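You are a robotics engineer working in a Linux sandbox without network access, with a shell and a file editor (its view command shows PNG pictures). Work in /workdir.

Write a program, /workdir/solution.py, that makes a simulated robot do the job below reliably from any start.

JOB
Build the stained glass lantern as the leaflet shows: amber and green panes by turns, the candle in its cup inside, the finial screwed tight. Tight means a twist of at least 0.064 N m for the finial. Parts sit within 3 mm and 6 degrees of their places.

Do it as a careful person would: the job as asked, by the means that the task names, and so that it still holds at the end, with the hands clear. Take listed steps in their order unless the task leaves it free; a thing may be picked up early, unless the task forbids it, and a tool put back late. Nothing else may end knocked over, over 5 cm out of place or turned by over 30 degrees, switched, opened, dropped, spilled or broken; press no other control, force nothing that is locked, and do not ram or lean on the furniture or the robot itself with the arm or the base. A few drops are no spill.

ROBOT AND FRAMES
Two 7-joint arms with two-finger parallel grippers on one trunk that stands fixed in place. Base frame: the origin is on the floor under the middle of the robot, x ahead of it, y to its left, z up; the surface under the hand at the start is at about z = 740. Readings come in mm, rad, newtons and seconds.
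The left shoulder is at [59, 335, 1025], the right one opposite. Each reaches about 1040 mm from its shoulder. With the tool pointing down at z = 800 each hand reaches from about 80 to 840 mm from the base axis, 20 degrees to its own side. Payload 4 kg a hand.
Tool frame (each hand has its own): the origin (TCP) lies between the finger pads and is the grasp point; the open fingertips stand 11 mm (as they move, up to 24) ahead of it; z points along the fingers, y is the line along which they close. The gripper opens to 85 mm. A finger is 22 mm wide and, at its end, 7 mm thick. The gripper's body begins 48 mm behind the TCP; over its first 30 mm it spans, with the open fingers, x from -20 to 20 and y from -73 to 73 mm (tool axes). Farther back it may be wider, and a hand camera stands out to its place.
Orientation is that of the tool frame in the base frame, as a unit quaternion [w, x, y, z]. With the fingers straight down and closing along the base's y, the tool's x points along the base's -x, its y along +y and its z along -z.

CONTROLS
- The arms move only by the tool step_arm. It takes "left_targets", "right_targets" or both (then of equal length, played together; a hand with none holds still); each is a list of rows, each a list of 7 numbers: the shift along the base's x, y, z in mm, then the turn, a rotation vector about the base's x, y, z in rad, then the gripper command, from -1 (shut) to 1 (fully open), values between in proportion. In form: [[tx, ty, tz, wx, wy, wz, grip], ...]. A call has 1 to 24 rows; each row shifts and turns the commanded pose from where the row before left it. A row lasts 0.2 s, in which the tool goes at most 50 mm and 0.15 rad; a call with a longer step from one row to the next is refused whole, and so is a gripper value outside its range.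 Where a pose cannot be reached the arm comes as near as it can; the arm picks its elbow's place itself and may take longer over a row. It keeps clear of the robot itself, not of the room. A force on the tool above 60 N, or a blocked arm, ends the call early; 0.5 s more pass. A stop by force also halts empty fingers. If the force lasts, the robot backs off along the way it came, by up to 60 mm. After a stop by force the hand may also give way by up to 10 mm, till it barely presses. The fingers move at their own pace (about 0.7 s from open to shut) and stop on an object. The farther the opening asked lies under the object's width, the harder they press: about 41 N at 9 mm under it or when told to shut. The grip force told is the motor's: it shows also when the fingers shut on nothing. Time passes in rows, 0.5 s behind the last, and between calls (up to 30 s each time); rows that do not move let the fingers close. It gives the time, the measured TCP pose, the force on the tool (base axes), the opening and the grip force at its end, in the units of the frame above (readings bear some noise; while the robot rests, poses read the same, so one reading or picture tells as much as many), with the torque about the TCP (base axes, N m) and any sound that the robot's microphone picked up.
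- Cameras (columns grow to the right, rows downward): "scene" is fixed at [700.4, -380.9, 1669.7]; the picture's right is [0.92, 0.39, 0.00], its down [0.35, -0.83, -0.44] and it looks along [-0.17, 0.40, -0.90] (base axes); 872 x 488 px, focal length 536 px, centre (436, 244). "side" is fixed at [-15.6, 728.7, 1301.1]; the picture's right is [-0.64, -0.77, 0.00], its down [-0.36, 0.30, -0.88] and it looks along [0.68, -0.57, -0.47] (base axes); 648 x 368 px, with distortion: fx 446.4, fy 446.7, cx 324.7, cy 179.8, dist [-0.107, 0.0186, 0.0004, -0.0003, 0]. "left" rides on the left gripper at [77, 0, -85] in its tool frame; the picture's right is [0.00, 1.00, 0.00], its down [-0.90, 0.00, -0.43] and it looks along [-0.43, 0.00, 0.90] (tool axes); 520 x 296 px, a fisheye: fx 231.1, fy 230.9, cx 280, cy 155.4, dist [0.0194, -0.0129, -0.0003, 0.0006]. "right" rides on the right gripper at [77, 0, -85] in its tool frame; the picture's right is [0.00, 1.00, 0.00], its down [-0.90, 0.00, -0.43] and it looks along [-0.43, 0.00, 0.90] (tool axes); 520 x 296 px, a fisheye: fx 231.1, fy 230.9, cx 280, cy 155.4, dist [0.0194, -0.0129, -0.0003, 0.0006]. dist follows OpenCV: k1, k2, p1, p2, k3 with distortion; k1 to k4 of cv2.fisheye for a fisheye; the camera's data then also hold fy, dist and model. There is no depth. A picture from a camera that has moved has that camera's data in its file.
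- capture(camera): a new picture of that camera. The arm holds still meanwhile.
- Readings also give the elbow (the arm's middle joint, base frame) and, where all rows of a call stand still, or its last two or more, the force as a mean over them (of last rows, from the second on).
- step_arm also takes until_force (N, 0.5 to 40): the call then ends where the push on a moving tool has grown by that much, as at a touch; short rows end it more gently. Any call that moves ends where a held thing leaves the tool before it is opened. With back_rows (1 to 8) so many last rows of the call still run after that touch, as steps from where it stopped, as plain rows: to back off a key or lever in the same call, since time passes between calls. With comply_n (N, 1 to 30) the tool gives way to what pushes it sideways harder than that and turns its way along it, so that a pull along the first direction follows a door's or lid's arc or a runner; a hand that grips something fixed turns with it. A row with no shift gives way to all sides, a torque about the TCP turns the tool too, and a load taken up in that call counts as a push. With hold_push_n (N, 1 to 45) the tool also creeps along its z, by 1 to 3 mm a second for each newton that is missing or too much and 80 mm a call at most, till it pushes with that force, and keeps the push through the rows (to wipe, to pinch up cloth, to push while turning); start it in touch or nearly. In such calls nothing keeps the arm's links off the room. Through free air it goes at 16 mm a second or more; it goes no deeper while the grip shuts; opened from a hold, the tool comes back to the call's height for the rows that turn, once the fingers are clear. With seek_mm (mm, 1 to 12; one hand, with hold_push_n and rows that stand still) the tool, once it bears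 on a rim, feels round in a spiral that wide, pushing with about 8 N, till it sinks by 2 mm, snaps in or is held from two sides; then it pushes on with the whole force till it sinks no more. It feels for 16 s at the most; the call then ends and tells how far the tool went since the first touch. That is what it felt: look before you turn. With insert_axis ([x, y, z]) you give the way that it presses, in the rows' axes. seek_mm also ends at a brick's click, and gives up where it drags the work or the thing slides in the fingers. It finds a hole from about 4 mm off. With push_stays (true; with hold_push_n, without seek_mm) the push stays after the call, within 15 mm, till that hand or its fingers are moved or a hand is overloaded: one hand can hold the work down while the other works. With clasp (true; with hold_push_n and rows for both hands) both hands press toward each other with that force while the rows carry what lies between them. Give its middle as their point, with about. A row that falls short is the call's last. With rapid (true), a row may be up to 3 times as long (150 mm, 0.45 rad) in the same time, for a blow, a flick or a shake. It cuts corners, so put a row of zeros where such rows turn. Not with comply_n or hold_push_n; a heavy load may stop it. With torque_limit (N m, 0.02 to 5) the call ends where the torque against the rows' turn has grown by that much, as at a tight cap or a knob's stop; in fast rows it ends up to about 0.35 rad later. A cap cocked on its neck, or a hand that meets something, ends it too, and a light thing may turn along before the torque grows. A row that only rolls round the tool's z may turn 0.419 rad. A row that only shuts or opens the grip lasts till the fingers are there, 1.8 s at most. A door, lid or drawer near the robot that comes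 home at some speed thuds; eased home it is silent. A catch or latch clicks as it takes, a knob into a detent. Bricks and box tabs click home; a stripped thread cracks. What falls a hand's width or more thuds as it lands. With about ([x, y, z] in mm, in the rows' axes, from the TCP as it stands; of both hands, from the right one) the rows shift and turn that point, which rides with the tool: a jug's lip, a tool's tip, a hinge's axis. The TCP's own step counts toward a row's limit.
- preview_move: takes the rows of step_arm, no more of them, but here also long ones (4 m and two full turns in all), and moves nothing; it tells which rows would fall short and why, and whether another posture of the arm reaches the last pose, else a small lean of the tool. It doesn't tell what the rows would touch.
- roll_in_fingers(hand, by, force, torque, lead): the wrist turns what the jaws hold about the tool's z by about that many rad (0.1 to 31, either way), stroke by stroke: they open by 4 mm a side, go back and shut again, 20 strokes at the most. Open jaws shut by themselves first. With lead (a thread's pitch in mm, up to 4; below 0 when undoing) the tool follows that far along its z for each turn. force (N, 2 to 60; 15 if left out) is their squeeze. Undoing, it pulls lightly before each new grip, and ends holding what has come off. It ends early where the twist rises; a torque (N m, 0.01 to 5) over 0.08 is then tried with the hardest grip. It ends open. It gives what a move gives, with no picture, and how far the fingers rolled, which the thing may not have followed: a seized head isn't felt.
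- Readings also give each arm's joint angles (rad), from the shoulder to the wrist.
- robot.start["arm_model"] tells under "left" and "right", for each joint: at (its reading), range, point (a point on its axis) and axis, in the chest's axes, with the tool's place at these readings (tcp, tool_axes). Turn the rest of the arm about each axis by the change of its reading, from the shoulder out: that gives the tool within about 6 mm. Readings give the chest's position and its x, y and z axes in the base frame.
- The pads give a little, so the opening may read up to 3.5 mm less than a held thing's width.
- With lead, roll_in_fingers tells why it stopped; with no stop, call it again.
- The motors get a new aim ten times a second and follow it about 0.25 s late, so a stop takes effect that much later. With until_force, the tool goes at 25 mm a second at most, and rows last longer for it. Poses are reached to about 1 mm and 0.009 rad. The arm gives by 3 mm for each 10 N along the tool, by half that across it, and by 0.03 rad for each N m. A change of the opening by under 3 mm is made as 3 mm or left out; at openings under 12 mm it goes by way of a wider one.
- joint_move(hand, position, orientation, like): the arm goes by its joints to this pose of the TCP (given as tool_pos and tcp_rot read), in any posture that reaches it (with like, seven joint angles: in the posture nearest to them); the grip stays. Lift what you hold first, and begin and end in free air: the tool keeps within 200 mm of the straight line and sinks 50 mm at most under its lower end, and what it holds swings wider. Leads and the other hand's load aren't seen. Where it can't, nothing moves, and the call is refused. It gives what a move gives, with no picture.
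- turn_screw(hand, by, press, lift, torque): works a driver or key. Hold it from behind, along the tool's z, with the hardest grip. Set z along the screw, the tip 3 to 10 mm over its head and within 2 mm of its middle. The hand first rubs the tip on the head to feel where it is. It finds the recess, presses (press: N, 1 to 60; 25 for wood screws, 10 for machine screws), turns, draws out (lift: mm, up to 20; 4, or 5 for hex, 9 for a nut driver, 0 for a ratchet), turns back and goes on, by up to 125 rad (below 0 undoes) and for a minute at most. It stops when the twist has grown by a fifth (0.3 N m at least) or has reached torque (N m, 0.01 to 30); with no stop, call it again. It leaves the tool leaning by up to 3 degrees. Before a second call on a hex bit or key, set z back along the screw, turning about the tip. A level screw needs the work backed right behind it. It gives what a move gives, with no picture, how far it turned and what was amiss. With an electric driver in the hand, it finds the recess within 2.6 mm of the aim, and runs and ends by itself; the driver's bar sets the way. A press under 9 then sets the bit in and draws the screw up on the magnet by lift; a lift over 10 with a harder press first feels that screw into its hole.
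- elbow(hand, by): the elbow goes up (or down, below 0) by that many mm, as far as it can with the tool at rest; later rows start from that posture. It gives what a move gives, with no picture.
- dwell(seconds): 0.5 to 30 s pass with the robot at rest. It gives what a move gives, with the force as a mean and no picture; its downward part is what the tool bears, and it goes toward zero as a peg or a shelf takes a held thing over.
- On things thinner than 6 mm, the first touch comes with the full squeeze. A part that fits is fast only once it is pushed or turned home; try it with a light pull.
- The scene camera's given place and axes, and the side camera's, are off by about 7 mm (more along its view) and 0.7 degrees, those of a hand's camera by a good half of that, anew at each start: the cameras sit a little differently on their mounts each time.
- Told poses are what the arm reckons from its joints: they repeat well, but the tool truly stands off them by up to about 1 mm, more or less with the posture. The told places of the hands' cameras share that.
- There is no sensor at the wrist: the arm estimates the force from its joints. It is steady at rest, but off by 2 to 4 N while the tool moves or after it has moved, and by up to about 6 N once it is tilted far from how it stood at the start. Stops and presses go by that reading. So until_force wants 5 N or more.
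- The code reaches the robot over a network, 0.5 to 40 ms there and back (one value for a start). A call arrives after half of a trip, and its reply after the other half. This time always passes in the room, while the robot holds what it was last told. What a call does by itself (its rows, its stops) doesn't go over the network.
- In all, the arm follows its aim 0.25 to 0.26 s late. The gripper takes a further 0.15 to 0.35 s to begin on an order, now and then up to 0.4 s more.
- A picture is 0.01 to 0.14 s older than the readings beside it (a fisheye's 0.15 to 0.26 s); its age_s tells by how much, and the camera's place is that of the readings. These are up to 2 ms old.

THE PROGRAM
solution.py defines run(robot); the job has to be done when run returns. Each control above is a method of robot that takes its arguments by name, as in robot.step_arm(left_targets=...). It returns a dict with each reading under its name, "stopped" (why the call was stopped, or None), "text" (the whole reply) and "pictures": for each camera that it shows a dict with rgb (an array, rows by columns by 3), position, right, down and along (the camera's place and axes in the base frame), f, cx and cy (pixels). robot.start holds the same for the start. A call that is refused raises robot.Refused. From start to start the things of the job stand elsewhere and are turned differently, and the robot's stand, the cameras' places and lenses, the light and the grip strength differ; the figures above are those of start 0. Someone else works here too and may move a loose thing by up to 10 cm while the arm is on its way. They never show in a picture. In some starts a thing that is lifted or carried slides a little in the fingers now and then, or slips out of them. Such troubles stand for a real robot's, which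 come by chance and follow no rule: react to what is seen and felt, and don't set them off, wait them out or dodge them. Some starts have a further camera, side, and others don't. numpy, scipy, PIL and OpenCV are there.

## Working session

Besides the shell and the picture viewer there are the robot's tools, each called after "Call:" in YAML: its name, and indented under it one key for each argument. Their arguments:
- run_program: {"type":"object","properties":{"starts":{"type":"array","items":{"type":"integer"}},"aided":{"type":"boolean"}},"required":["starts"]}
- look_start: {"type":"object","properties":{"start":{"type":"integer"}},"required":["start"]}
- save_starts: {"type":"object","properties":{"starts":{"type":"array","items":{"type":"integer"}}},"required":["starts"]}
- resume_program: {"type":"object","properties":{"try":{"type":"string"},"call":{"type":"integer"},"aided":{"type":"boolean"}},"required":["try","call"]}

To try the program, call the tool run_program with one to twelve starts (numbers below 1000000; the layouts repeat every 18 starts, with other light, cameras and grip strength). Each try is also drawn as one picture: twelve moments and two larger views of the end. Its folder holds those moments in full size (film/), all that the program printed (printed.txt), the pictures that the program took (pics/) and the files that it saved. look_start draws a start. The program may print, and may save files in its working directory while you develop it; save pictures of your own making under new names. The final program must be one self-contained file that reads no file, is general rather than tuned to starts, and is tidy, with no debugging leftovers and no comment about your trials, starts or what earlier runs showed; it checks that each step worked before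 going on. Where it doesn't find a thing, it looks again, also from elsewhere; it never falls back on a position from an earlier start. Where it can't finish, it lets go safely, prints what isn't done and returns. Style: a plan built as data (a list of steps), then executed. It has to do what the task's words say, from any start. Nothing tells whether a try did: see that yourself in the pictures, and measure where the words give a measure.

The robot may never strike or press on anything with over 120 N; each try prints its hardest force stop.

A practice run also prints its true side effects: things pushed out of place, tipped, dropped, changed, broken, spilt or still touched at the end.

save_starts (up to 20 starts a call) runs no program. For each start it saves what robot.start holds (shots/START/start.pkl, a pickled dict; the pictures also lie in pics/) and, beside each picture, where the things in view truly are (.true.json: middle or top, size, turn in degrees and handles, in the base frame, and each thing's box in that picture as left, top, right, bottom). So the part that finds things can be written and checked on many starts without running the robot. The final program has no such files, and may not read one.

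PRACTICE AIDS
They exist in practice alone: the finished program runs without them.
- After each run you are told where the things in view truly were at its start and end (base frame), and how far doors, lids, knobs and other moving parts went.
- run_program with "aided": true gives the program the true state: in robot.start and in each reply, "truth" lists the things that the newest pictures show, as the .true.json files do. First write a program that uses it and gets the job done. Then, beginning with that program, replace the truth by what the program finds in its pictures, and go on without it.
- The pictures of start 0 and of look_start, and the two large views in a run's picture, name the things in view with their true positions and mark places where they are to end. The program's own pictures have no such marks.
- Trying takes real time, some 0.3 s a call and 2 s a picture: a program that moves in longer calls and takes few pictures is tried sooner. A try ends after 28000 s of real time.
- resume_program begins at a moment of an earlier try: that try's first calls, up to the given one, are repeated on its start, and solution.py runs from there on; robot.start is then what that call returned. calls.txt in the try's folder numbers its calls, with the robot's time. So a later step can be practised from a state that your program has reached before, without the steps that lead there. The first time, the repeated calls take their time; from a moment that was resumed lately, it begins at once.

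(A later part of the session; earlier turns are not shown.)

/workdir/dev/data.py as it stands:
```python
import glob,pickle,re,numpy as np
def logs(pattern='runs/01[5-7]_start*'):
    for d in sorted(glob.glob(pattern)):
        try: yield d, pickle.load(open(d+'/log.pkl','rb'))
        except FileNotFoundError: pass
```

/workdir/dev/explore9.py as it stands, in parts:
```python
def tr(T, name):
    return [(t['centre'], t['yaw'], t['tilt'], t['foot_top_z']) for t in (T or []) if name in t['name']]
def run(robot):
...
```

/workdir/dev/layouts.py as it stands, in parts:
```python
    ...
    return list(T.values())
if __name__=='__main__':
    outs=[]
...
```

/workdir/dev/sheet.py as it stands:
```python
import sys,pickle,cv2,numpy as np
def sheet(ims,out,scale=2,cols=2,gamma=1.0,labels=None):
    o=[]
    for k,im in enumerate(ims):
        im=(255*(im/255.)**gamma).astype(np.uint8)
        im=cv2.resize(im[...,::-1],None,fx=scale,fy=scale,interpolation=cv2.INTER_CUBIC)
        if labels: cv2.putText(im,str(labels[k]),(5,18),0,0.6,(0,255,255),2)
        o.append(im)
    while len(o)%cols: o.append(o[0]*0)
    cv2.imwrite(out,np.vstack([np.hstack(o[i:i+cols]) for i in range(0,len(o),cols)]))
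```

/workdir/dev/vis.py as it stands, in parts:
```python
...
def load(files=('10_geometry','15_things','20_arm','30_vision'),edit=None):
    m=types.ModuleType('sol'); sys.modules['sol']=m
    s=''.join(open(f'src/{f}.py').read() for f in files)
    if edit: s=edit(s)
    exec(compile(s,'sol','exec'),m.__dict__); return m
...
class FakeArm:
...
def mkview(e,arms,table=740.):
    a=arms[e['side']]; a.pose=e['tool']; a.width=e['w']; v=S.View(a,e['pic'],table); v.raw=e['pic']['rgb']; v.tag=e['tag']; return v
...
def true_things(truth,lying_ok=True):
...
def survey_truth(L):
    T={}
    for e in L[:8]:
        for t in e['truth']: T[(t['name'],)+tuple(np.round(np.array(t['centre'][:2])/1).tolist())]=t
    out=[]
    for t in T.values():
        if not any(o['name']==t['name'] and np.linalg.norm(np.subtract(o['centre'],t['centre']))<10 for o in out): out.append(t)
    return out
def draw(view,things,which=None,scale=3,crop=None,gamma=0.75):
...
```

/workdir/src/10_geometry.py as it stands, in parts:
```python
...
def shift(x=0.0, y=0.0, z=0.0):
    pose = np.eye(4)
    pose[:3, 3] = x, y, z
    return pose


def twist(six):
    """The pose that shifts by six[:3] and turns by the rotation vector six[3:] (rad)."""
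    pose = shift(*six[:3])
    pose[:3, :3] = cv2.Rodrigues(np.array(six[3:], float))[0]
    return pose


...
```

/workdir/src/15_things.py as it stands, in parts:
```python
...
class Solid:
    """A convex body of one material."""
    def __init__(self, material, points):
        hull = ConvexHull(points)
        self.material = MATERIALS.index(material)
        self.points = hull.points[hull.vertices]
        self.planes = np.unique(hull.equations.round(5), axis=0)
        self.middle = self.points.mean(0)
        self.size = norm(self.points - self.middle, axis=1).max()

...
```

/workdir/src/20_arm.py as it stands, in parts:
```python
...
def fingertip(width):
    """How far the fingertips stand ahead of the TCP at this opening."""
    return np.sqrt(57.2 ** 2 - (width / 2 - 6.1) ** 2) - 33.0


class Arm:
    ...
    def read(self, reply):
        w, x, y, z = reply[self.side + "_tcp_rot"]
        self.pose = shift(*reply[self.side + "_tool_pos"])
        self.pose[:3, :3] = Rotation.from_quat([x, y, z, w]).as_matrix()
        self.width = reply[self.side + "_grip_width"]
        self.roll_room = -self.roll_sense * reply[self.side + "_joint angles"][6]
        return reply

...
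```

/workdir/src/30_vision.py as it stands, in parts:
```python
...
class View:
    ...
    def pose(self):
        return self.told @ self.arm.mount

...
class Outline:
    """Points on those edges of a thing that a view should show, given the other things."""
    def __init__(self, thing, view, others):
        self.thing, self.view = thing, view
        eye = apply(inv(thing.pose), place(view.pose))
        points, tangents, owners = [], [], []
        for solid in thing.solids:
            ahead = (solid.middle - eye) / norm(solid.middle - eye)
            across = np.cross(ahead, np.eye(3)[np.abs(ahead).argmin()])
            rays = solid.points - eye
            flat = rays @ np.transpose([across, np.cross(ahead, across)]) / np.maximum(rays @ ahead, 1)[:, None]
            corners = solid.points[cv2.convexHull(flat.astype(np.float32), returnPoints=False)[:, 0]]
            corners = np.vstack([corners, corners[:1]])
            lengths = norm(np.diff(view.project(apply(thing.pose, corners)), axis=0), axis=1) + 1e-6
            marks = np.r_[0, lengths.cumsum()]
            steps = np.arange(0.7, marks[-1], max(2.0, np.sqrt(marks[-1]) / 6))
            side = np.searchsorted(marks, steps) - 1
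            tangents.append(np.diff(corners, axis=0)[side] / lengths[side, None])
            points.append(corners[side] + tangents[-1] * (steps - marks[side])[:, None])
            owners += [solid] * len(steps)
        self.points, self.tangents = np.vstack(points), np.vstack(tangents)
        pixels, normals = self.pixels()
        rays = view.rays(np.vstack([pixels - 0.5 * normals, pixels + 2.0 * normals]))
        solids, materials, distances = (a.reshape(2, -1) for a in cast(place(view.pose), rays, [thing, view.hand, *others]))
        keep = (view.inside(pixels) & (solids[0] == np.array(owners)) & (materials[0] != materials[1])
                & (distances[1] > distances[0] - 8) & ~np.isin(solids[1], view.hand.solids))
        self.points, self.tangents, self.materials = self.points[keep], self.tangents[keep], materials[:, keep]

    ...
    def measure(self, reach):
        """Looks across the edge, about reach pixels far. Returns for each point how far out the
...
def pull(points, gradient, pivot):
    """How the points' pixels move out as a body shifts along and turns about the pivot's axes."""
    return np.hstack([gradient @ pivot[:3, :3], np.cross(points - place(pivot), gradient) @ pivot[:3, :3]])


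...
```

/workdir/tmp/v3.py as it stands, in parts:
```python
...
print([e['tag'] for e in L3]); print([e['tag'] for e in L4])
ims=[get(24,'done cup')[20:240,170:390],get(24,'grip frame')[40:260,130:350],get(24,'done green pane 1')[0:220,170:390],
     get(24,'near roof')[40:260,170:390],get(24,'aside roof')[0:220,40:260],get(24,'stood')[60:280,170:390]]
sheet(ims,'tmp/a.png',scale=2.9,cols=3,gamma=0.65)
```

View /workdir/tmp/a.png

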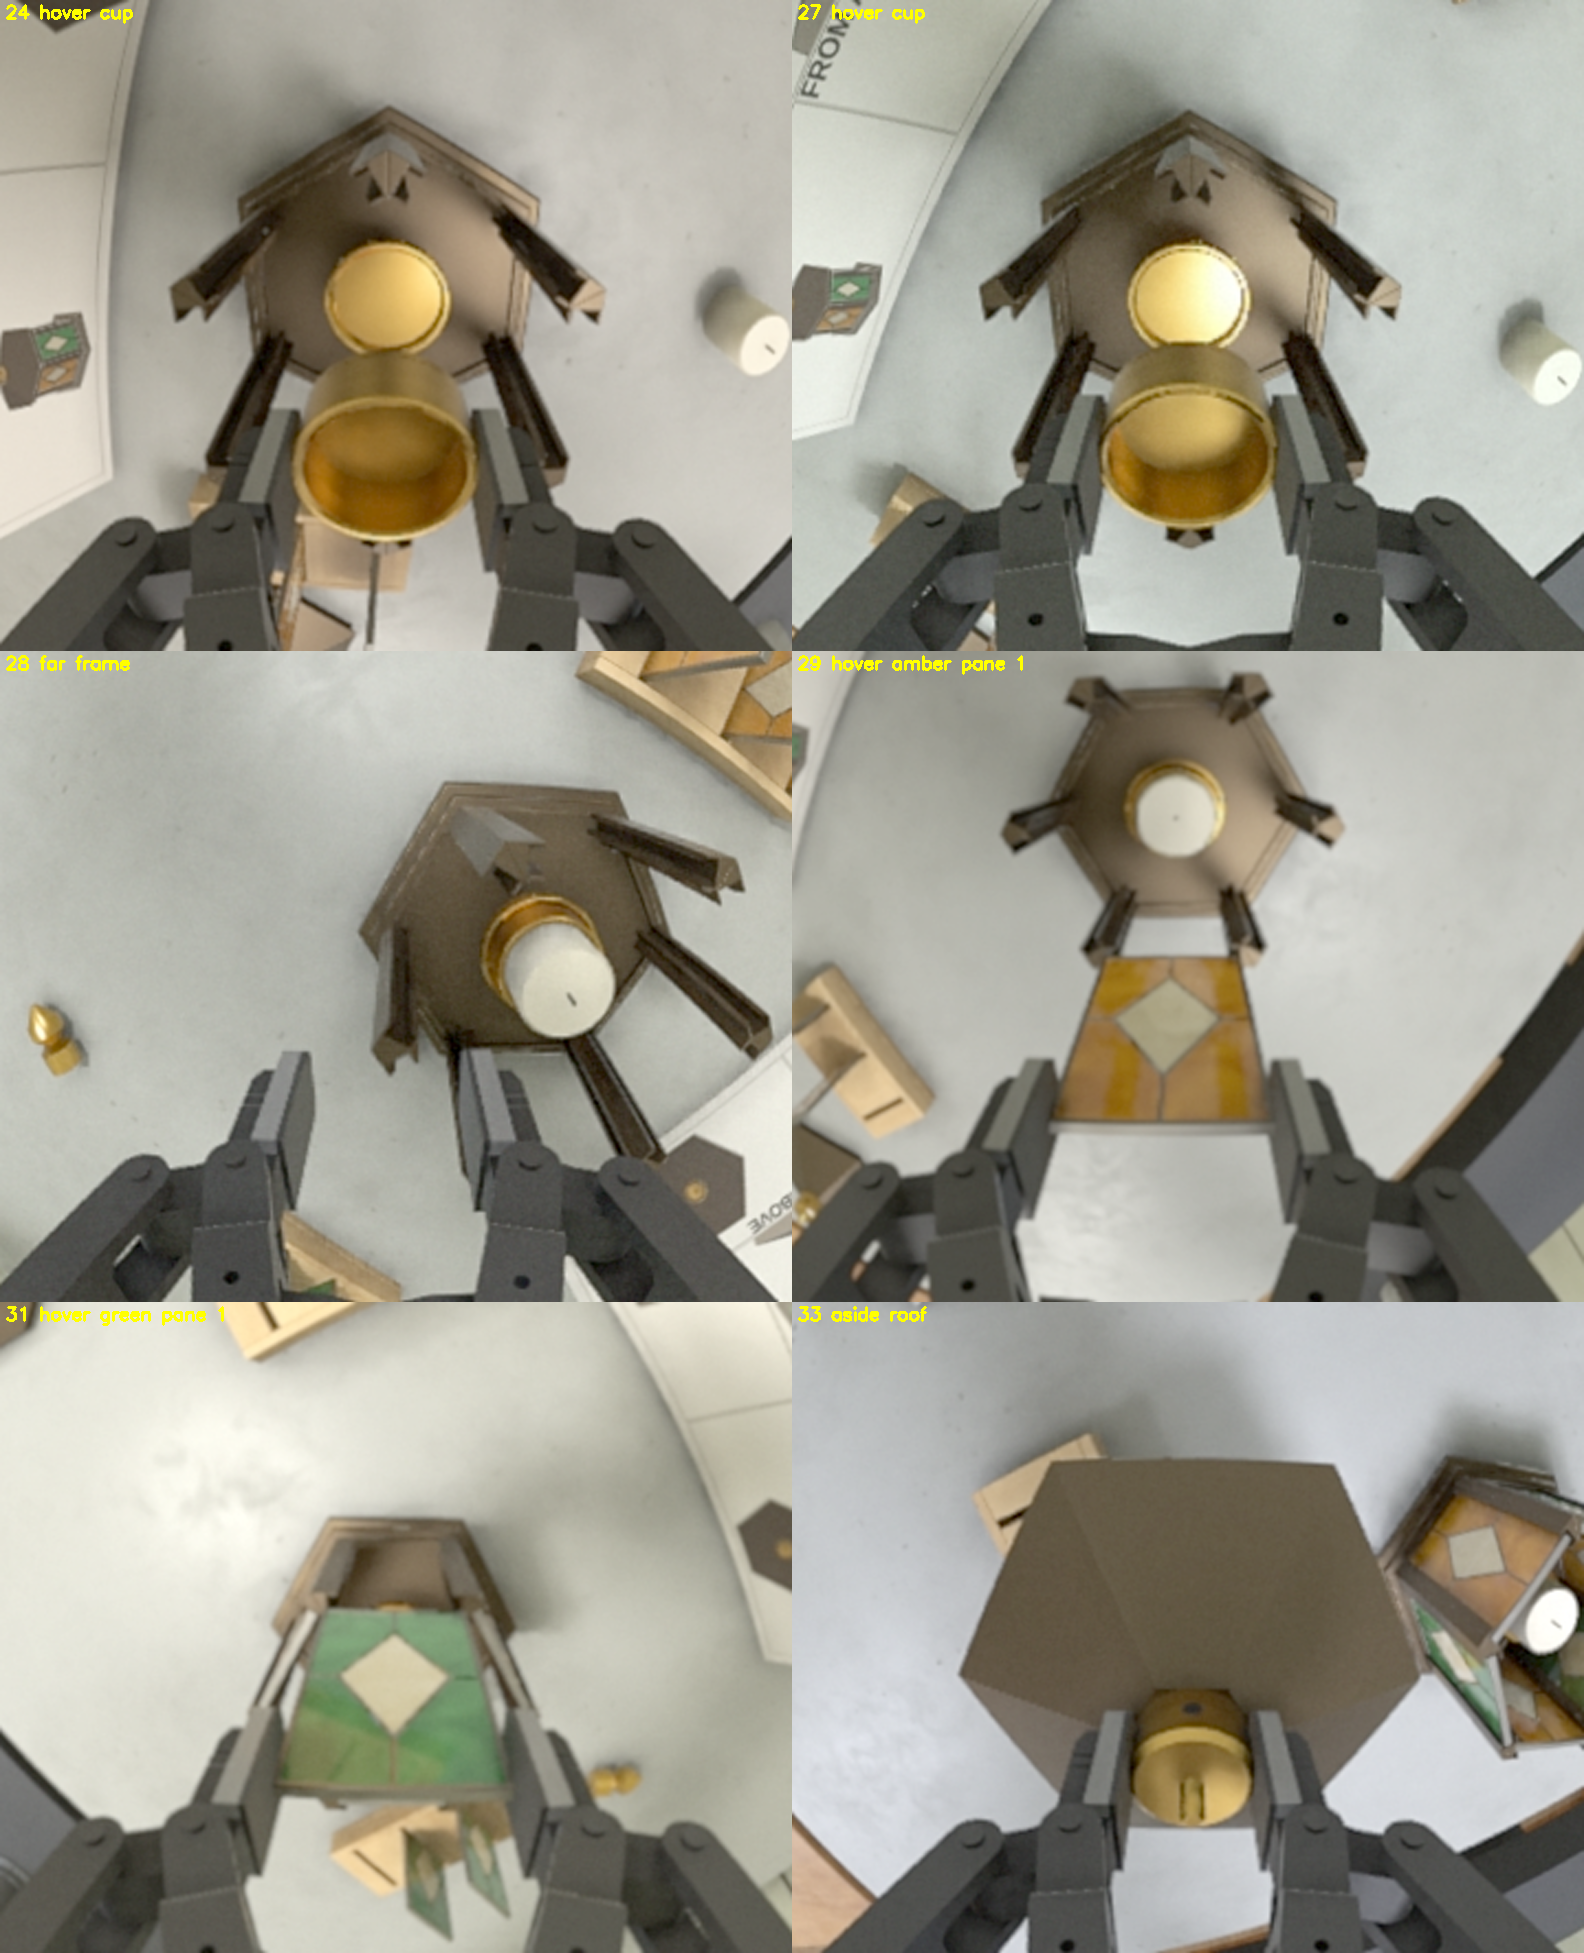

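```bash
cd /workdir && cat > dev/shapefit.py <<'E'
"""bundle adjustment of shape parameters on the logged views"""
import sys,time,json,os; sys.path.insert(0,'dev')
import vis
from vis import *
def edit(s):
    s=s.replace("self.points = hull.points[hull.vertices]","self.points = hull.points[hull.vertices]; self.index=hull.vertices")
    s=s.replace("corners = solid.points[cv2.convexHull(flat.astype(np.float32), returnPoints=False)[:, 0]]","ii=cv2.convexHull(flat.astype(np.float32), returnPoints=False)[:, 0]; corners = solid.points[ii]; ii=solid.index[np.r_[ii,ii[0]]]")
    s=s.replace("            owners += [solid] * len(steps)","            owners += [solid] * len(steps); INFO.append(np.c_[np.full(len(steps),thing.solids.index(solid)),ii[side],ii[side+1],(steps - marks[side])/lengths[side]])")
    s=s.replace("points, tangents, owners = [], [], []","points, tangents, owners = [], [], []; INFO=[]")
    s=s.replace("        self.points, self.tangents, self.materials = self.points[keep]","        self.info=np.vstack(INFO)[keep]\n        self.points, self.tangents, self.materials = self.points[keep]")
    s=s.replace("[thing, view.hand, *others]","[thing, *others] if thing is view.hand else [thing, view.hand, *others]")
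    s=s.replace("& ~np.isin(solids[1], view.hand.solids))","& (~np.isin(solids[1], view.hand.solids)) & (np.isin(solids[0],view.hand.solids[:2]) if thing is view.hand else True))")
    return s
S=vis.S=load(edit=edit)
rings,box,apply,turn_z=S.rings,S.box,S.apply,S.turn_z
P0=dict(f_r0=83,f_h0=6,f_r1=75,f_h1=14,f_in=51,f_out=61,f_t=24,f_ridge=70.4,f_top=115,f_dr=26.5,f_dz0=34,f_dz1=40,f_t2=24,f_top2=115,f_r00=83,
 cup_r=22.2,cup_r0=22.2,cup_h=24,can_r=19,can_h=35,p_w=28,p_h=100,p_0=0,d_w=16,d_h=28,d_z=50,
 r_l=70,r_w=36,r_h=28,o_r0=75,o_r1=82,o_z1=8,o_z0=8.1,o_r2=16,o_z2=48,o_cr=16,o_cz=64,o_sr=2.8,o_sz=76,
 n_r0=12.4,n_z0=14,n_r1=6,n_z1=19,n_r2=12.4,n_z2=27,n_r3=10,n_z3=34,n_r4=2,n_z4=46,n_zb=0,n_z1b=19.5,n_r1b=6,n_z2b=24,n_r2b=11,
 h_x=11,h_in=0,h_th=7,h_tip=0,h_x2=8,h_b=15,h_bz=10,bias=0)
if os.path.exists('tmp/shape.json'): P0.update(json.load(open('tmp/shape.json')))
pm=np.array([-1,1.])
def raw(p,kind,width=85):
    p=types.SimpleNamespace(**p)
    if kind=='frame':
        wing=apply(turn_z(30),np.array([[p.f_in,-p.f_t2,14],[p.f_in,-p.f_t2,p.f_top2],[p.f_out,-p.f_t,14],[p.f_out,-p.f_t,p.f_top]]))
        post=np.vstack([wing,wing*[1,-1,1],box((p.f_ridge,),(0,),(14,p.f_top))])
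        return [('dark',rings(6,(p.f_r00,0),(p.f_r0,p.f_h0),(p.f_r1,p.f_h1))),('brass',rings(24,(p.f_dr,p.f_dz0),(p.f_dr,p.f_dz1))),*(('dark',apply(turn_z(a),post)) for a in range(0,360,60))]
    if kind=='cup': return [('brass',rings(24,(p.cup_r0,0),(p.cup_r,p.cup_h)))]
    if kind=='candle': return [('other',rings(24,(p.can_r,0),(p.can_r,p.can_h))),('pale',rings(24,(p.can_r+.05,p.can_h-.1),(p.can_r+.05,p.can_h+.05)))]
    if kind in('amber','green'): return [(kind,box((-2,2),p.p_w*pm,(p.p_0,p.p_h))),('pale',np.vstack([box((-2.1,2.1),p.d_w*pm,(p.d_z,)),box((-2.1,2.1),(0,),p.d_z+p.d_h*pm)]))]
    if kind=='rack': return [('wood',box(p.r_l*pm,p.r_w*pm,(0,p.r_h)))]
    if kind=='roof': return [('dark',rings(6,(p.o_r0,0),(p.o_r1,p.o_z1),(p.o_r2,p.o_z2))),('brass',rings(24,(p.o_cr,p.o_z2-1),(p.o_cr,p.o_cz))),('brass',rings(8,(p.o_sr,p.o_cz),(p.o_sr,p.o_sz)))]
    if kind=='finial': return [('brass',rings(16,(p.n_r0,p.n_zb),(p.n_r0,p.n_z0),(p.n_r1,p.n_z1))),('brass',rings(16,(p.n_r1b,p.n_z1b),(p.n_r2b,p.n_z2b),(p.n_r2,p.n_z2),(p.n_r3,p.n_z3),(p.n_r4,p.n_z4)))]
    if kind=='hand':
        tip,half=S.fingertip(width)+p.h_tip,width/2+p.h_in
        pad=np.vstack([box(p.h_x*pm,(half,half+p.h_th),(tip,tip-38)),box(p.h_x2*pm,(half+p.h_b,),(tip-p.h_bz,tip-38))])
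        links=np.vstack([box((-19,19),(half-2,half+26),(tip-38,)),box((-20,20),(5,half+40),(-55,))])
        return [('other',part*[1,side,1]) for part in (pad,links) for side in (1,-1)]
def solids(p,kind,width=85): return [S.Solid(m,pts) for m,pts in raw(p,kind,width)]
def instances(L,tags):
    """views with their lists of things; a thing whose truth stays the same is one instance"""
    arms={s:FakeArm(s) for s in('left','right')}; known={}; out=[]; base=survey_truth(L)
    for k,e in enumerate(L):
        if not e['tag'].startswith(tags) : continue
        if e['held'] and not e['tag'].startswith('hover'): continue
        truth=base if k<8 else e['truth']; T=[]; free=[]
        for t in truth:
            key=(t['name'],tuple(t['centre']),t['yaw'],t['tilt'])
            if key not in known:
                th=true_things([t],lying_ok=any(b['centre']==t['centre'] for b in base)); known[key]=th[0] if th else None
                if th: th[0].P0=th[0].pose; th[0].total=np.zeros(6); th[0].t=t
            if known[key]: T.append(known[key])
        out.append((mkview(e,arms),T))
    return arms,out
def spread(t):
    foot=t.t['foot_top_z'][0]
    if t.name in('amber','green'): return np.array([.8,.8,.5,.03,.03,.015])
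    if foot<742: return np.array([.8,.8,.05,1e-4,1e-4,.01]) if t.t['tilt']<45 else np.array([.8,.8,.3,.02,.02,.02])
    return np.array([.8,.8,.5,.01,.01,.01])
if __name__=='__main__':
    names=list(P0); p=dict(P0); pin=dict(P0)
    R=[instances(L,('survey','near','hover cup','hover candle','hover amber pane 1','hover green pane 1','far amber pane 1','far green pane 1','far frame','done cup','stood')) for d,L in logs(sys.argv[1])]
    for a,_ in R:
        for arm in a.values(): arm.total=np.zeros(6)
    for it,reach in enumerate((5,4,3,2,2,1.5,1.5,1.5,1.5)):
        kinds=['frame','cup','candle','amber','green','rack','roof','finial','hand']
        SH={k:solids(p,k) for k in kinds}
        D={k:[np.stack([raw({**p,n:p[n]+1},k)[i][1]-r[1] for n in names]) for i,r in enumerate(raw(p,k))] for k in kinds}
        n=len(names); H=np.eye(n)/3**2; g=-np.array([p[k]-pin[k] for k in names])/3**2; back=[]; stat={k:[] for k in kinds}
        for arms,views in R:
            bodies=list(arms.values())+list({t:0 for v,T in views for t in T}); sl={b:slice(n+6*k,n+6*k+6) for k,b in enumerate(bodies)}
            N=n+6*len(bodies); A=np.zeros((N,N)); b=np.zeros(N)
            for body in bodies:
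                sp=np.array([4,4,8,.01,.01,.01]) if isinstance(body,FakeArm) else spread(body)
                A[sl[body],sl[body]]+=np.diag(sp**-2.); b[sl[body]]-=body.total/sp**2
                if not isinstance(body,FakeArm): body.solids=SH[body.name]
            for v,T in views:
                v.hand.solids=solids(p,'hand',2*(v.hand.solids[0].points[:,1].min()) if not hasattr(v,'w') else v.w); v.w=getattr(v,'w',2*(v.hand.solids[0].points[:,1].min()-p['h_in']))
                for t in T+[v.hand]:
                    if t is not v.hand and np.linalg.norm(t.middle-v.pose[:3,3])>450: continue
                    o=S.Outline(t,v,[x for x in T if x is not t])
                    if len(o.points)<4: continue
                    off,cl,gr=o.measure(reach); pts=apply(t.pose,o.points); off=off-p['bias']*(t.name in('frame','roof','hand'))
                    rows=np.zeros((len(pts),n+12)); gl=gr@t.pose[:3,:3]
                    for si in np.unique(o.info[:,0]).astype(int):
                        m=o.info[:,0]==si; a_,b_,f=o.info[m,1].astype(int),o.info[m,2].astype(int),o.info[m,3]
                        dp=D[t.name][si][:,a_]*(1-f)[:,None]+D[t.name][si][:,b_]*f[:,None]
                        rows[m,:n]=np.einsum('pnk,nk->np',dp,gl[m])
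                    rows[:,names.index('bias')]=t.name in('frame','roof','hand')
                    rows[:,n:n+6]=-S.pull(pts,gr,v.pose); idx=np.r_[0:n,np.arange(N)[sl[v.arm]]]
                    if t is not v.hand: rows[:,n+6:]=S.pull(pts,gr,S.shift(*t.middle)); idx=np.r_[idx,np.arange(N)[sl[t]]]
                    rows=rows[:,:len(idx)]
                    w=cl/(1+(2.5*off/reach)**2)*min(1,150/len(pts))*(0.3 if t is v.hand else 1)
                    A[np.ix_(idx,idx)]+=rows.T*w@rows; b[idx]+=rows.T*w@off
                    stat[t.name].append(np.c_[off,cl])
            K=np.linalg.solve(A[n:,n:],np.c_[A[n:,:n],b[n:]])
            H+=A[:n,:n]-A[:n,n:]@K[:,:n]; g+=b[:n]-A[:n,n:]@K[:,n]; back.append((bodies,K))
        step=np.linalg.solve(H,g) if it>0 else np.zeros(n)
        step=np.clip(step*1.3,-2,2)
        for k,s in zip(names,step): p[k]+=s
        for bodies,K in back:
            x=(K[:,n]-K[:,:n]@step).reshape(-1,6)
            for body,s in zip(bodies,x):
                body.total+=s
                if isinstance(body,FakeArm): body.mount=body.mount@S.twist(s)
                else: pv=S.shift(*body.middle); body.pose=pv@S.twist(s)@S.inv(pv)@body.pose
        print(reach,{k:(round(float(np.median(np.abs(np.vstack(v)[:,0]))),2),round(float(np.mean((np.abs(np.vstack(v)[:,0])<1.3)&(np.vstack(v)[:,1]>.2))),2)) for k,v in stat.items() if v},flush=True)
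    print({k:round(float(v),2) for k,v in p.items()}); json.dump({k:float(v) for k,v in p.items()},open('tmp/shape_new.json','w'))
    for arms,views in R: print([ (a.total[:3].round(1),np.degrees(a.total[3:]).round(2)) for a in arms.values()])
    v,T=[x for x in R[0][1] if x[0].tag=='hover cup'][0]; v2,T2=[x for x in R[0][1] if x[0].tag=='near finial'][0];v3,T3=[x for x in R[0][1] if x[0].tag=='near roof'][0];v4,T4=[x for x in R[0][1] if x[0].tag=='hover green pane 1'][0]
    sheet([draw(a,b,b+[a.hand],crop=(130,20,430,290)) for a,b in((v,T),(v2,T2),(v3,T3),(v4,T4))],'tmp/a.png',scale=1)
E
time python dev/shapefit.py 'runs/017_start2[46789]'
```

```text
5 {'frame': (2.11, 0.3), 'cup': (2.6, 0.24), 'candle': (2.01, 0.34), 'amber': (2.12, 0.33), 'green': (2.54, 0.22), 'rack': (1.98, 0.33), 'roof': (1.92, 0.34), 'finial': (2.8, 0.22), 'hand': (3.03, 0.15)}
4 {'frame': (0.94, 0.61), 'cup': (1.46, 0.45), 'candle': (1.36, 0.47), 'amber': (0.91, 0.6), 'green': (1.23, 0.5), 'rack': (0.98, 0.6), 'roof': (0.94, 0.61), 'finial': (1.42, 0.46), 'hand': (1.99, 0.27)}
3 {'frame': (0.49, 0.82), 'cup': (0.77, 0.68), 'candle': (0.96, 0.59), 'amber': (0.5, 0.75), 'green': (0.72, 0.68), 'rack': (0.52, 0.78), 'roof': (0.51, 0.79), 'finial': (0.66, 0.75), 'hand': (0.96, 0.56)}
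2 {'frame': (0.38, 0.89), 'cup': (0.66, 0.74), 'candle': (0.62, 0.72), 'amber': (0.4, 0.82), 'green': (0.52, 0.79), 'rack': (0.38, 0.87), 'roof': (0.37, 0.88), 'finial': (0.48, 0.86), 'hand': (0.78, 0.64)}
2 {'frame': (0.35, 0.9), 'cup': (0.63, 0.77), 'candle': (0.52, 0.78), 'amber': (0.36, 0.83), 'green': (0.43, 0.82), 'rack': (0.33, 0.9), 'roof': (0.3, 0.93), 'finial': (0.42, 0.88), 'hand': (0.75, 0.67)}
1.5 {'frame': (0.33, 0.91), 'cup': (0.59, 0.79), 'candle': (0.45, 0.82), 'amber': (0.33, 0.86), 'green': (0.37, 0.86), 'rack': (0.31, 0.92), 'roof': (0.27, 0.94), 'finial': (0.39, 0.9), 'hand': (0.7, 0.71)}
1.5 {'frame': (0.32, 0.92), 'cup': (0.59, 0.79), 'candle': (0.43, 0.83), 'amber': (0.31, 0.86), 'green': (0.34, 0.87), 'rack': (0.3, 0.93), 'roof': (0.24, 0.94), 'finial': (0.37, 0.9), 'hand': (0.68, 0.73)}
1.5 {'frame': (0.32, 0.92), 'cup': (0.58, 0.79), 'candle': (0.42, 0.84), 'amber': (0.3, 0.86), 'green': (0.32, 0.87), 'rack': (0.29, 0.93), 'roof': (0.22, 0.94), 'finial': (0.35, 0.91), 'hand': (0.67, 0.75)}
1.5 {'frame': (0.31, 0.93), 'cup': (0.56, 0.81), 'candle': (0.41, 0.84), 'amber': (0.29, 0.87), 'green': (0.31, 0.87), 'rack': (0.28, 0.93), 'roof': (0.21, 0.93), 'finial': (0.35, 0.92), 'hand': (0.66, 0.76)}
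{'f_r0': 83.26, 'f_h0': 6.63, 'f_r1': 72.77, 'f_h1': 16.0, 'f_in': 50.93, 'f_out': 61.11, 'f_t': 24.47, 'f_ridge': 70.5, 'f_top': 114.54, 'f_dr': 27.16, 'f_dz0': 38.13, 'f_dz1': 39.14, 'f_t2': 24.32, 'f_top2': 112.37, 'f_r00': 81.23, 'cup_r': 22.43, 'cup_r0': 22.52, 'cup_h': 22.08, 'can_r': 18.37, 'can_h': 41.23, 'p_w': 27.73, 'p_h': 98.18, 'p_0': 2.12, 'd_w': 15.75, 'd_h': 27.84, 'd_z': 49.9, 'r_l': 69.86, 'r_w': 35.93, 'r_h': 27.36, 'o_r0': 78.8, 'o_r1': 82.21, 'o_z1': 10.49, 'o_z0': 8.1, 'o_r2': 19.05, 'o_z2': 43.88, 'o_cr': 16.01, 'o_cz': 62.41, 'o_sr': 2.82, 'o_sz': 75.97, 'n_r0': 11.72, 'n_z0': 14.48, 'n_r1': 5.53, 'n_z1': 18.2, 'n_r2': 12.32, 'n_z2': 25.86, 'n_r3': 11.33, 'n_z3': 32.99, 'n_r4': 2.36, 'n_z4': 45.13, 'n_zb': -0.26, 'n_z1b': 19.21, 'n_r1b': 6.3, 'n_z2b': 25.01, 'n_r2b': 11.97, 'h_x': 9.9, 'h_in': -0.45, 'h_th': 6.36, 'h_tip': -1.29, 'h_x2': 7.11, 'h_b': 13.94, 'h_bz': 10.42, 'bias': -0.26}
[(array([ 2.2, -2. , -3.3]), array([-0.36,  0.3 ,  0.11])), (array([-3.4, -2.8,  0.2]), array([0.12, 0.06, 0.24]))]
[(array([1.9, 2.9, 2.7]), array([-0.09,  0.16,  0.12])), (array([ 2.2, -1. , 10.4]), array([-0.23,  0.29, -0.02]))]
[(array([ 0. ,  1.9, -5.4]), array([-0.09,  0.07,  0.21])), (array([-2.6, -3.1, 12.3]), array([ 0.19,  0.06, -0.37]))]
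[(array([ 3.3, -0.2, -5. ]), array([-0.27, -0.24,  0.1 ])), (array([-3. ,  1.4, -2.9]), array([-0.33, -0.05, -0.19]))]
[(array([ 7. ,  0.8, -3.6]), array([ 0.12, -0.08,  0.19])), (array([-2.6,  6.3, -3.6]), array([ 0.01,  0.11, -0.08]))]
real	0m44.908s
user	1m9.524s
sys	0m1.435s
```

View /workdir/tmp/a.png

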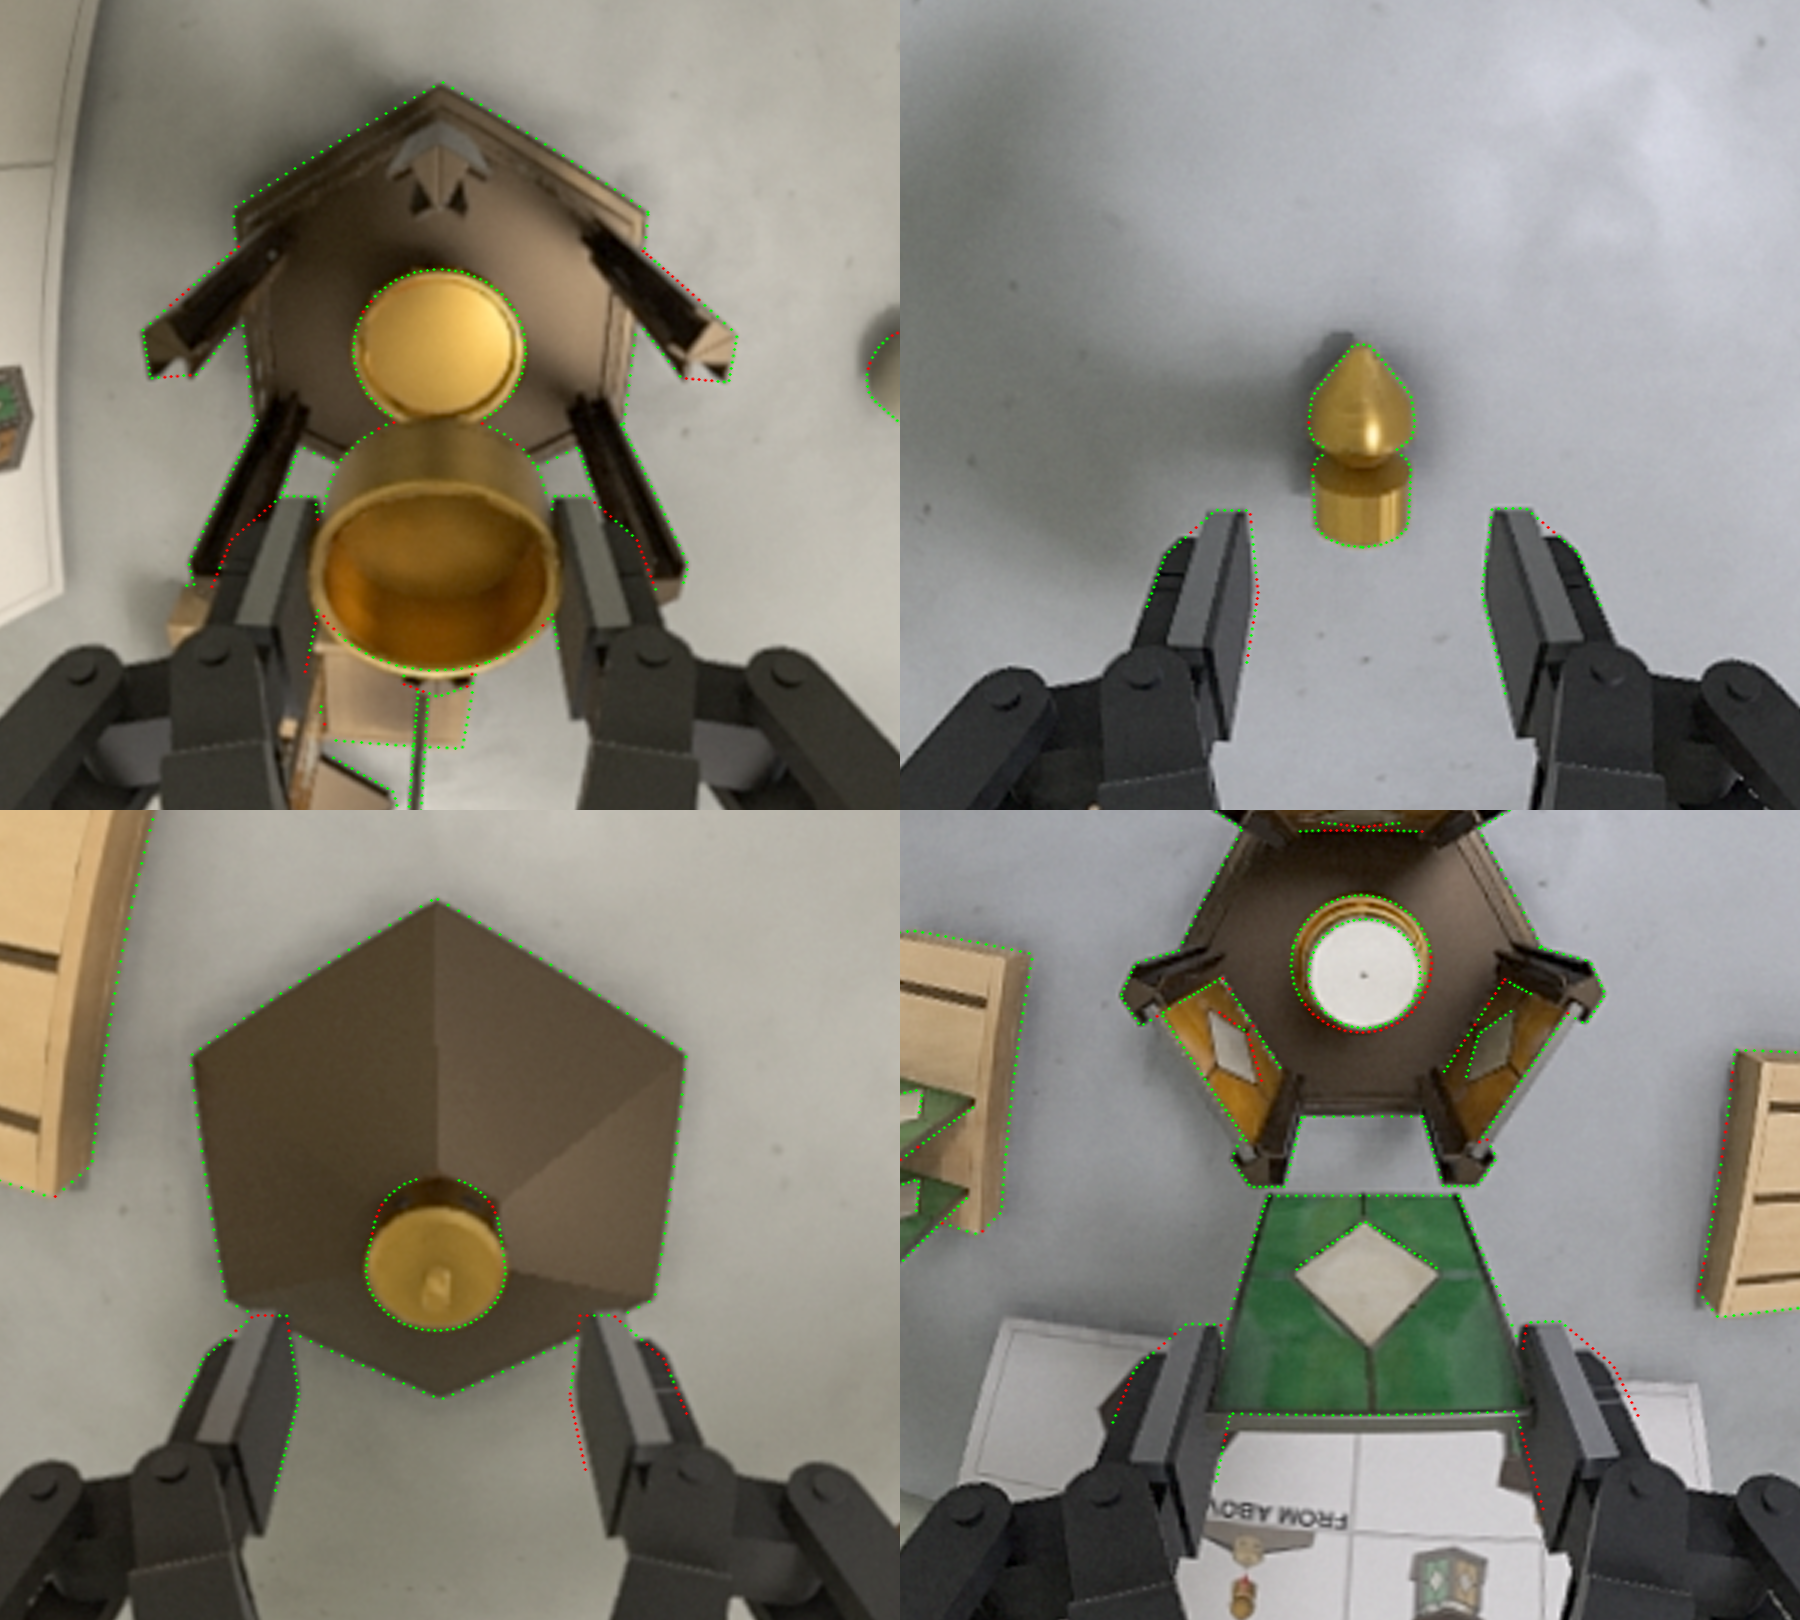

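```bash
cd /workdir && cp tmp/shape_new.json tmp/shape.json && python - <<'E'
import re,json
s=open('dev/shapefit.py').read()
old=[l for l in s.split('\n') if l.startswith("    if kind in('amber','green'): return [(kind")][0]
new="""    if kind in('amber','green'):
        dia=np.array([[0,-p.d_w,p.d_z],[0,p.d_w,p.d_z],[0,0,p.d_z-p.d_h],[0,0,p.d_z+p.d_h]]); glass=box((0,),p.p_w*pm,(p.p_0,p.p_h))
        sh=lambda pts,x: np.vstack([pts+[x-.02,0,0],pts+[x+.02,0,0]])
        return [('other',box((-p.p_t+.1,p.p_t-.1),(p.p_w-.1)*pm,(p.p_0+.1,p.p_h-.1))),*((kind,sh(glass,x)) for x in p.p_t*pm),*(('pale',sh(dia,x)) for x in (p.p_t+.1)*pm)]"""
s=s.replace(old,new).replace("p_w=28,","p_w=28,p_t=2,")
s=s.replace("for t in T+[v.hand]:","for t in T+[v.hand]*int(v.w>84):")
s=s.replace("(5,4,3,2,2,1.5,1.5,1.5,1.5)","(5,4,3,3,2,2,2,1.5,1.5,1.5,1.5,1.5,1.5)")
s=s.replace("'near finial'","'near candle'").replace("'near roof'","'hover candle'").replace("x[0].tag=='hover cup'","x[0].tag=='far amber pane 1'")
open('dev/shapefit.py','w').write(s)
p=json.load(open('tmp/shape.json')); p.update(p_h=100,p_0=0,cup_h=24,can_h=38); json.dump(p,open('tmp/shape.json','w'))
E
time OMP_NUM_THREADS=1 python dev/shapefit.py 'runs/017_start3[01234]' | tail -8
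```

```text
1.5 {'frame': (0.3, 0.93), 'cup': (0.45, 0.88), 'candle': (0.4, 0.85), 'amber': (0.34, 0.84), 'green': (0.37, 0.84), 'rack': (0.3, 0.94), 'roof': (0.2, 0.95), 'finial': (0.29, 0.93), 'hand': (0.64, 0.78)}
1.5 {'frame': (0.3, 0.93), 'cup': (0.43, 0.87), 'candle': (0.4, 0.85), 'amber': (0.34, 0.84), 'green': (0.37, 0.84), 'rack': (0.3, 0.94), 'roof': (0.2, 0.95), 'finial': (0.3, 0.93), 'hand': (0.64, 0.78)}
{'f_r0': 83.17, 'f_h0': 6.84, 'f_r1': 69.71, 'f_h1': 17.92, 'f_in': 50.92, 'f_out': 61.11, 'f_t': 24.44, 'f_ridge': 70.44, 'f_top': 114.56, 'f_dr': 27.18, 'f_dz0': 38.56, 'f_dz1': 39.35, 'f_t2': 24.41, 'f_top2': 113.35, 'f_r00': 81.44, 'cup_r': 21.96, 'cup_r0': 22.46, 'cup_h': 22.63, 'can_r': 18.39, 'can_h': 41.2, 'p_w': 27.81, 'p_t': 2.03, 'p_h': 99.22, 'p_0': -0.47, 'd_w': 16.14, 'd_h': 28.59, 'd_z': 50.23, 'r_l': 69.93, 'r_w': 36.01, 'r_h': 26.83, 'o_r0': 78.66, 'o_r1': 82.17, 'o_z1': 10.53, 'o_z0': 8.1, 'o_r2': 18.42, 'o_z2': 44.57, 'o_cr': 16.16, 'o_cz': 62.16, 'o_sr': 3.35, 'o_sz': 76.18, 'n_r0': 11.72, 'n_z0': 14.17, 'n_r1': 6.55, 'n_z1': 14.67, 'n_r2': 12.33, 'n_z2': 25.34, 'n_r3': 11.13, 'n_z3': 32.71, 'n_r4': 2.16, 'n_z4': 44.93, 'n_zb': -0.54, 'n_z1b': 20.73, 'n_r1b': 8.13, 'n_z2b': 25.01, 'n_r2b': 11.97, 'h_x': 9.71, 'h_in': -0.53, 'h_th': 7.03, 'h_tip': -1.19, 'h_x2': 4.76, 'h_b': 15.91, 'h_bz': 8.11, 'bias': -0.24}
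[(array([ 3.7, -1.4, -2.5]), array([0.15, 0.09, 0.27])), (array([6.7, 3. , 4.1]), array([ 0.19,  0.19, -0.08]))]
[(array([  0.5,  -3.3, -10.7]), array([-0.27,  0.15,  0.07])), (array([-0.3,  0.3,  0.3]), array([ 0.05,  0.39, -0.55]))]
[(array([0.6, 3.1, 4.3]), array([-0.23, -0.15,  0.  ])), (array([-2.8,  1.3,  1.5]), array([-0.26,  0.03, -0.16]))]
[(array([-1. , -3.5, -6.2]), array([-0.31,  0.1 , -0.14])), (array([ 2.6, -3. , -5. ]), array([ 0.44, -0.24,  0.5 ]))]
[(array([ 0.9, -0.5,  0.6]), array([-0.02, -0.06,  0.18])), (array([ 2.1, -1.9, -5.1]), array([-0.18,  0.42,  0.01]))]
real	1m12.815s
user	1m9.557s
sys	0m1.166s
```

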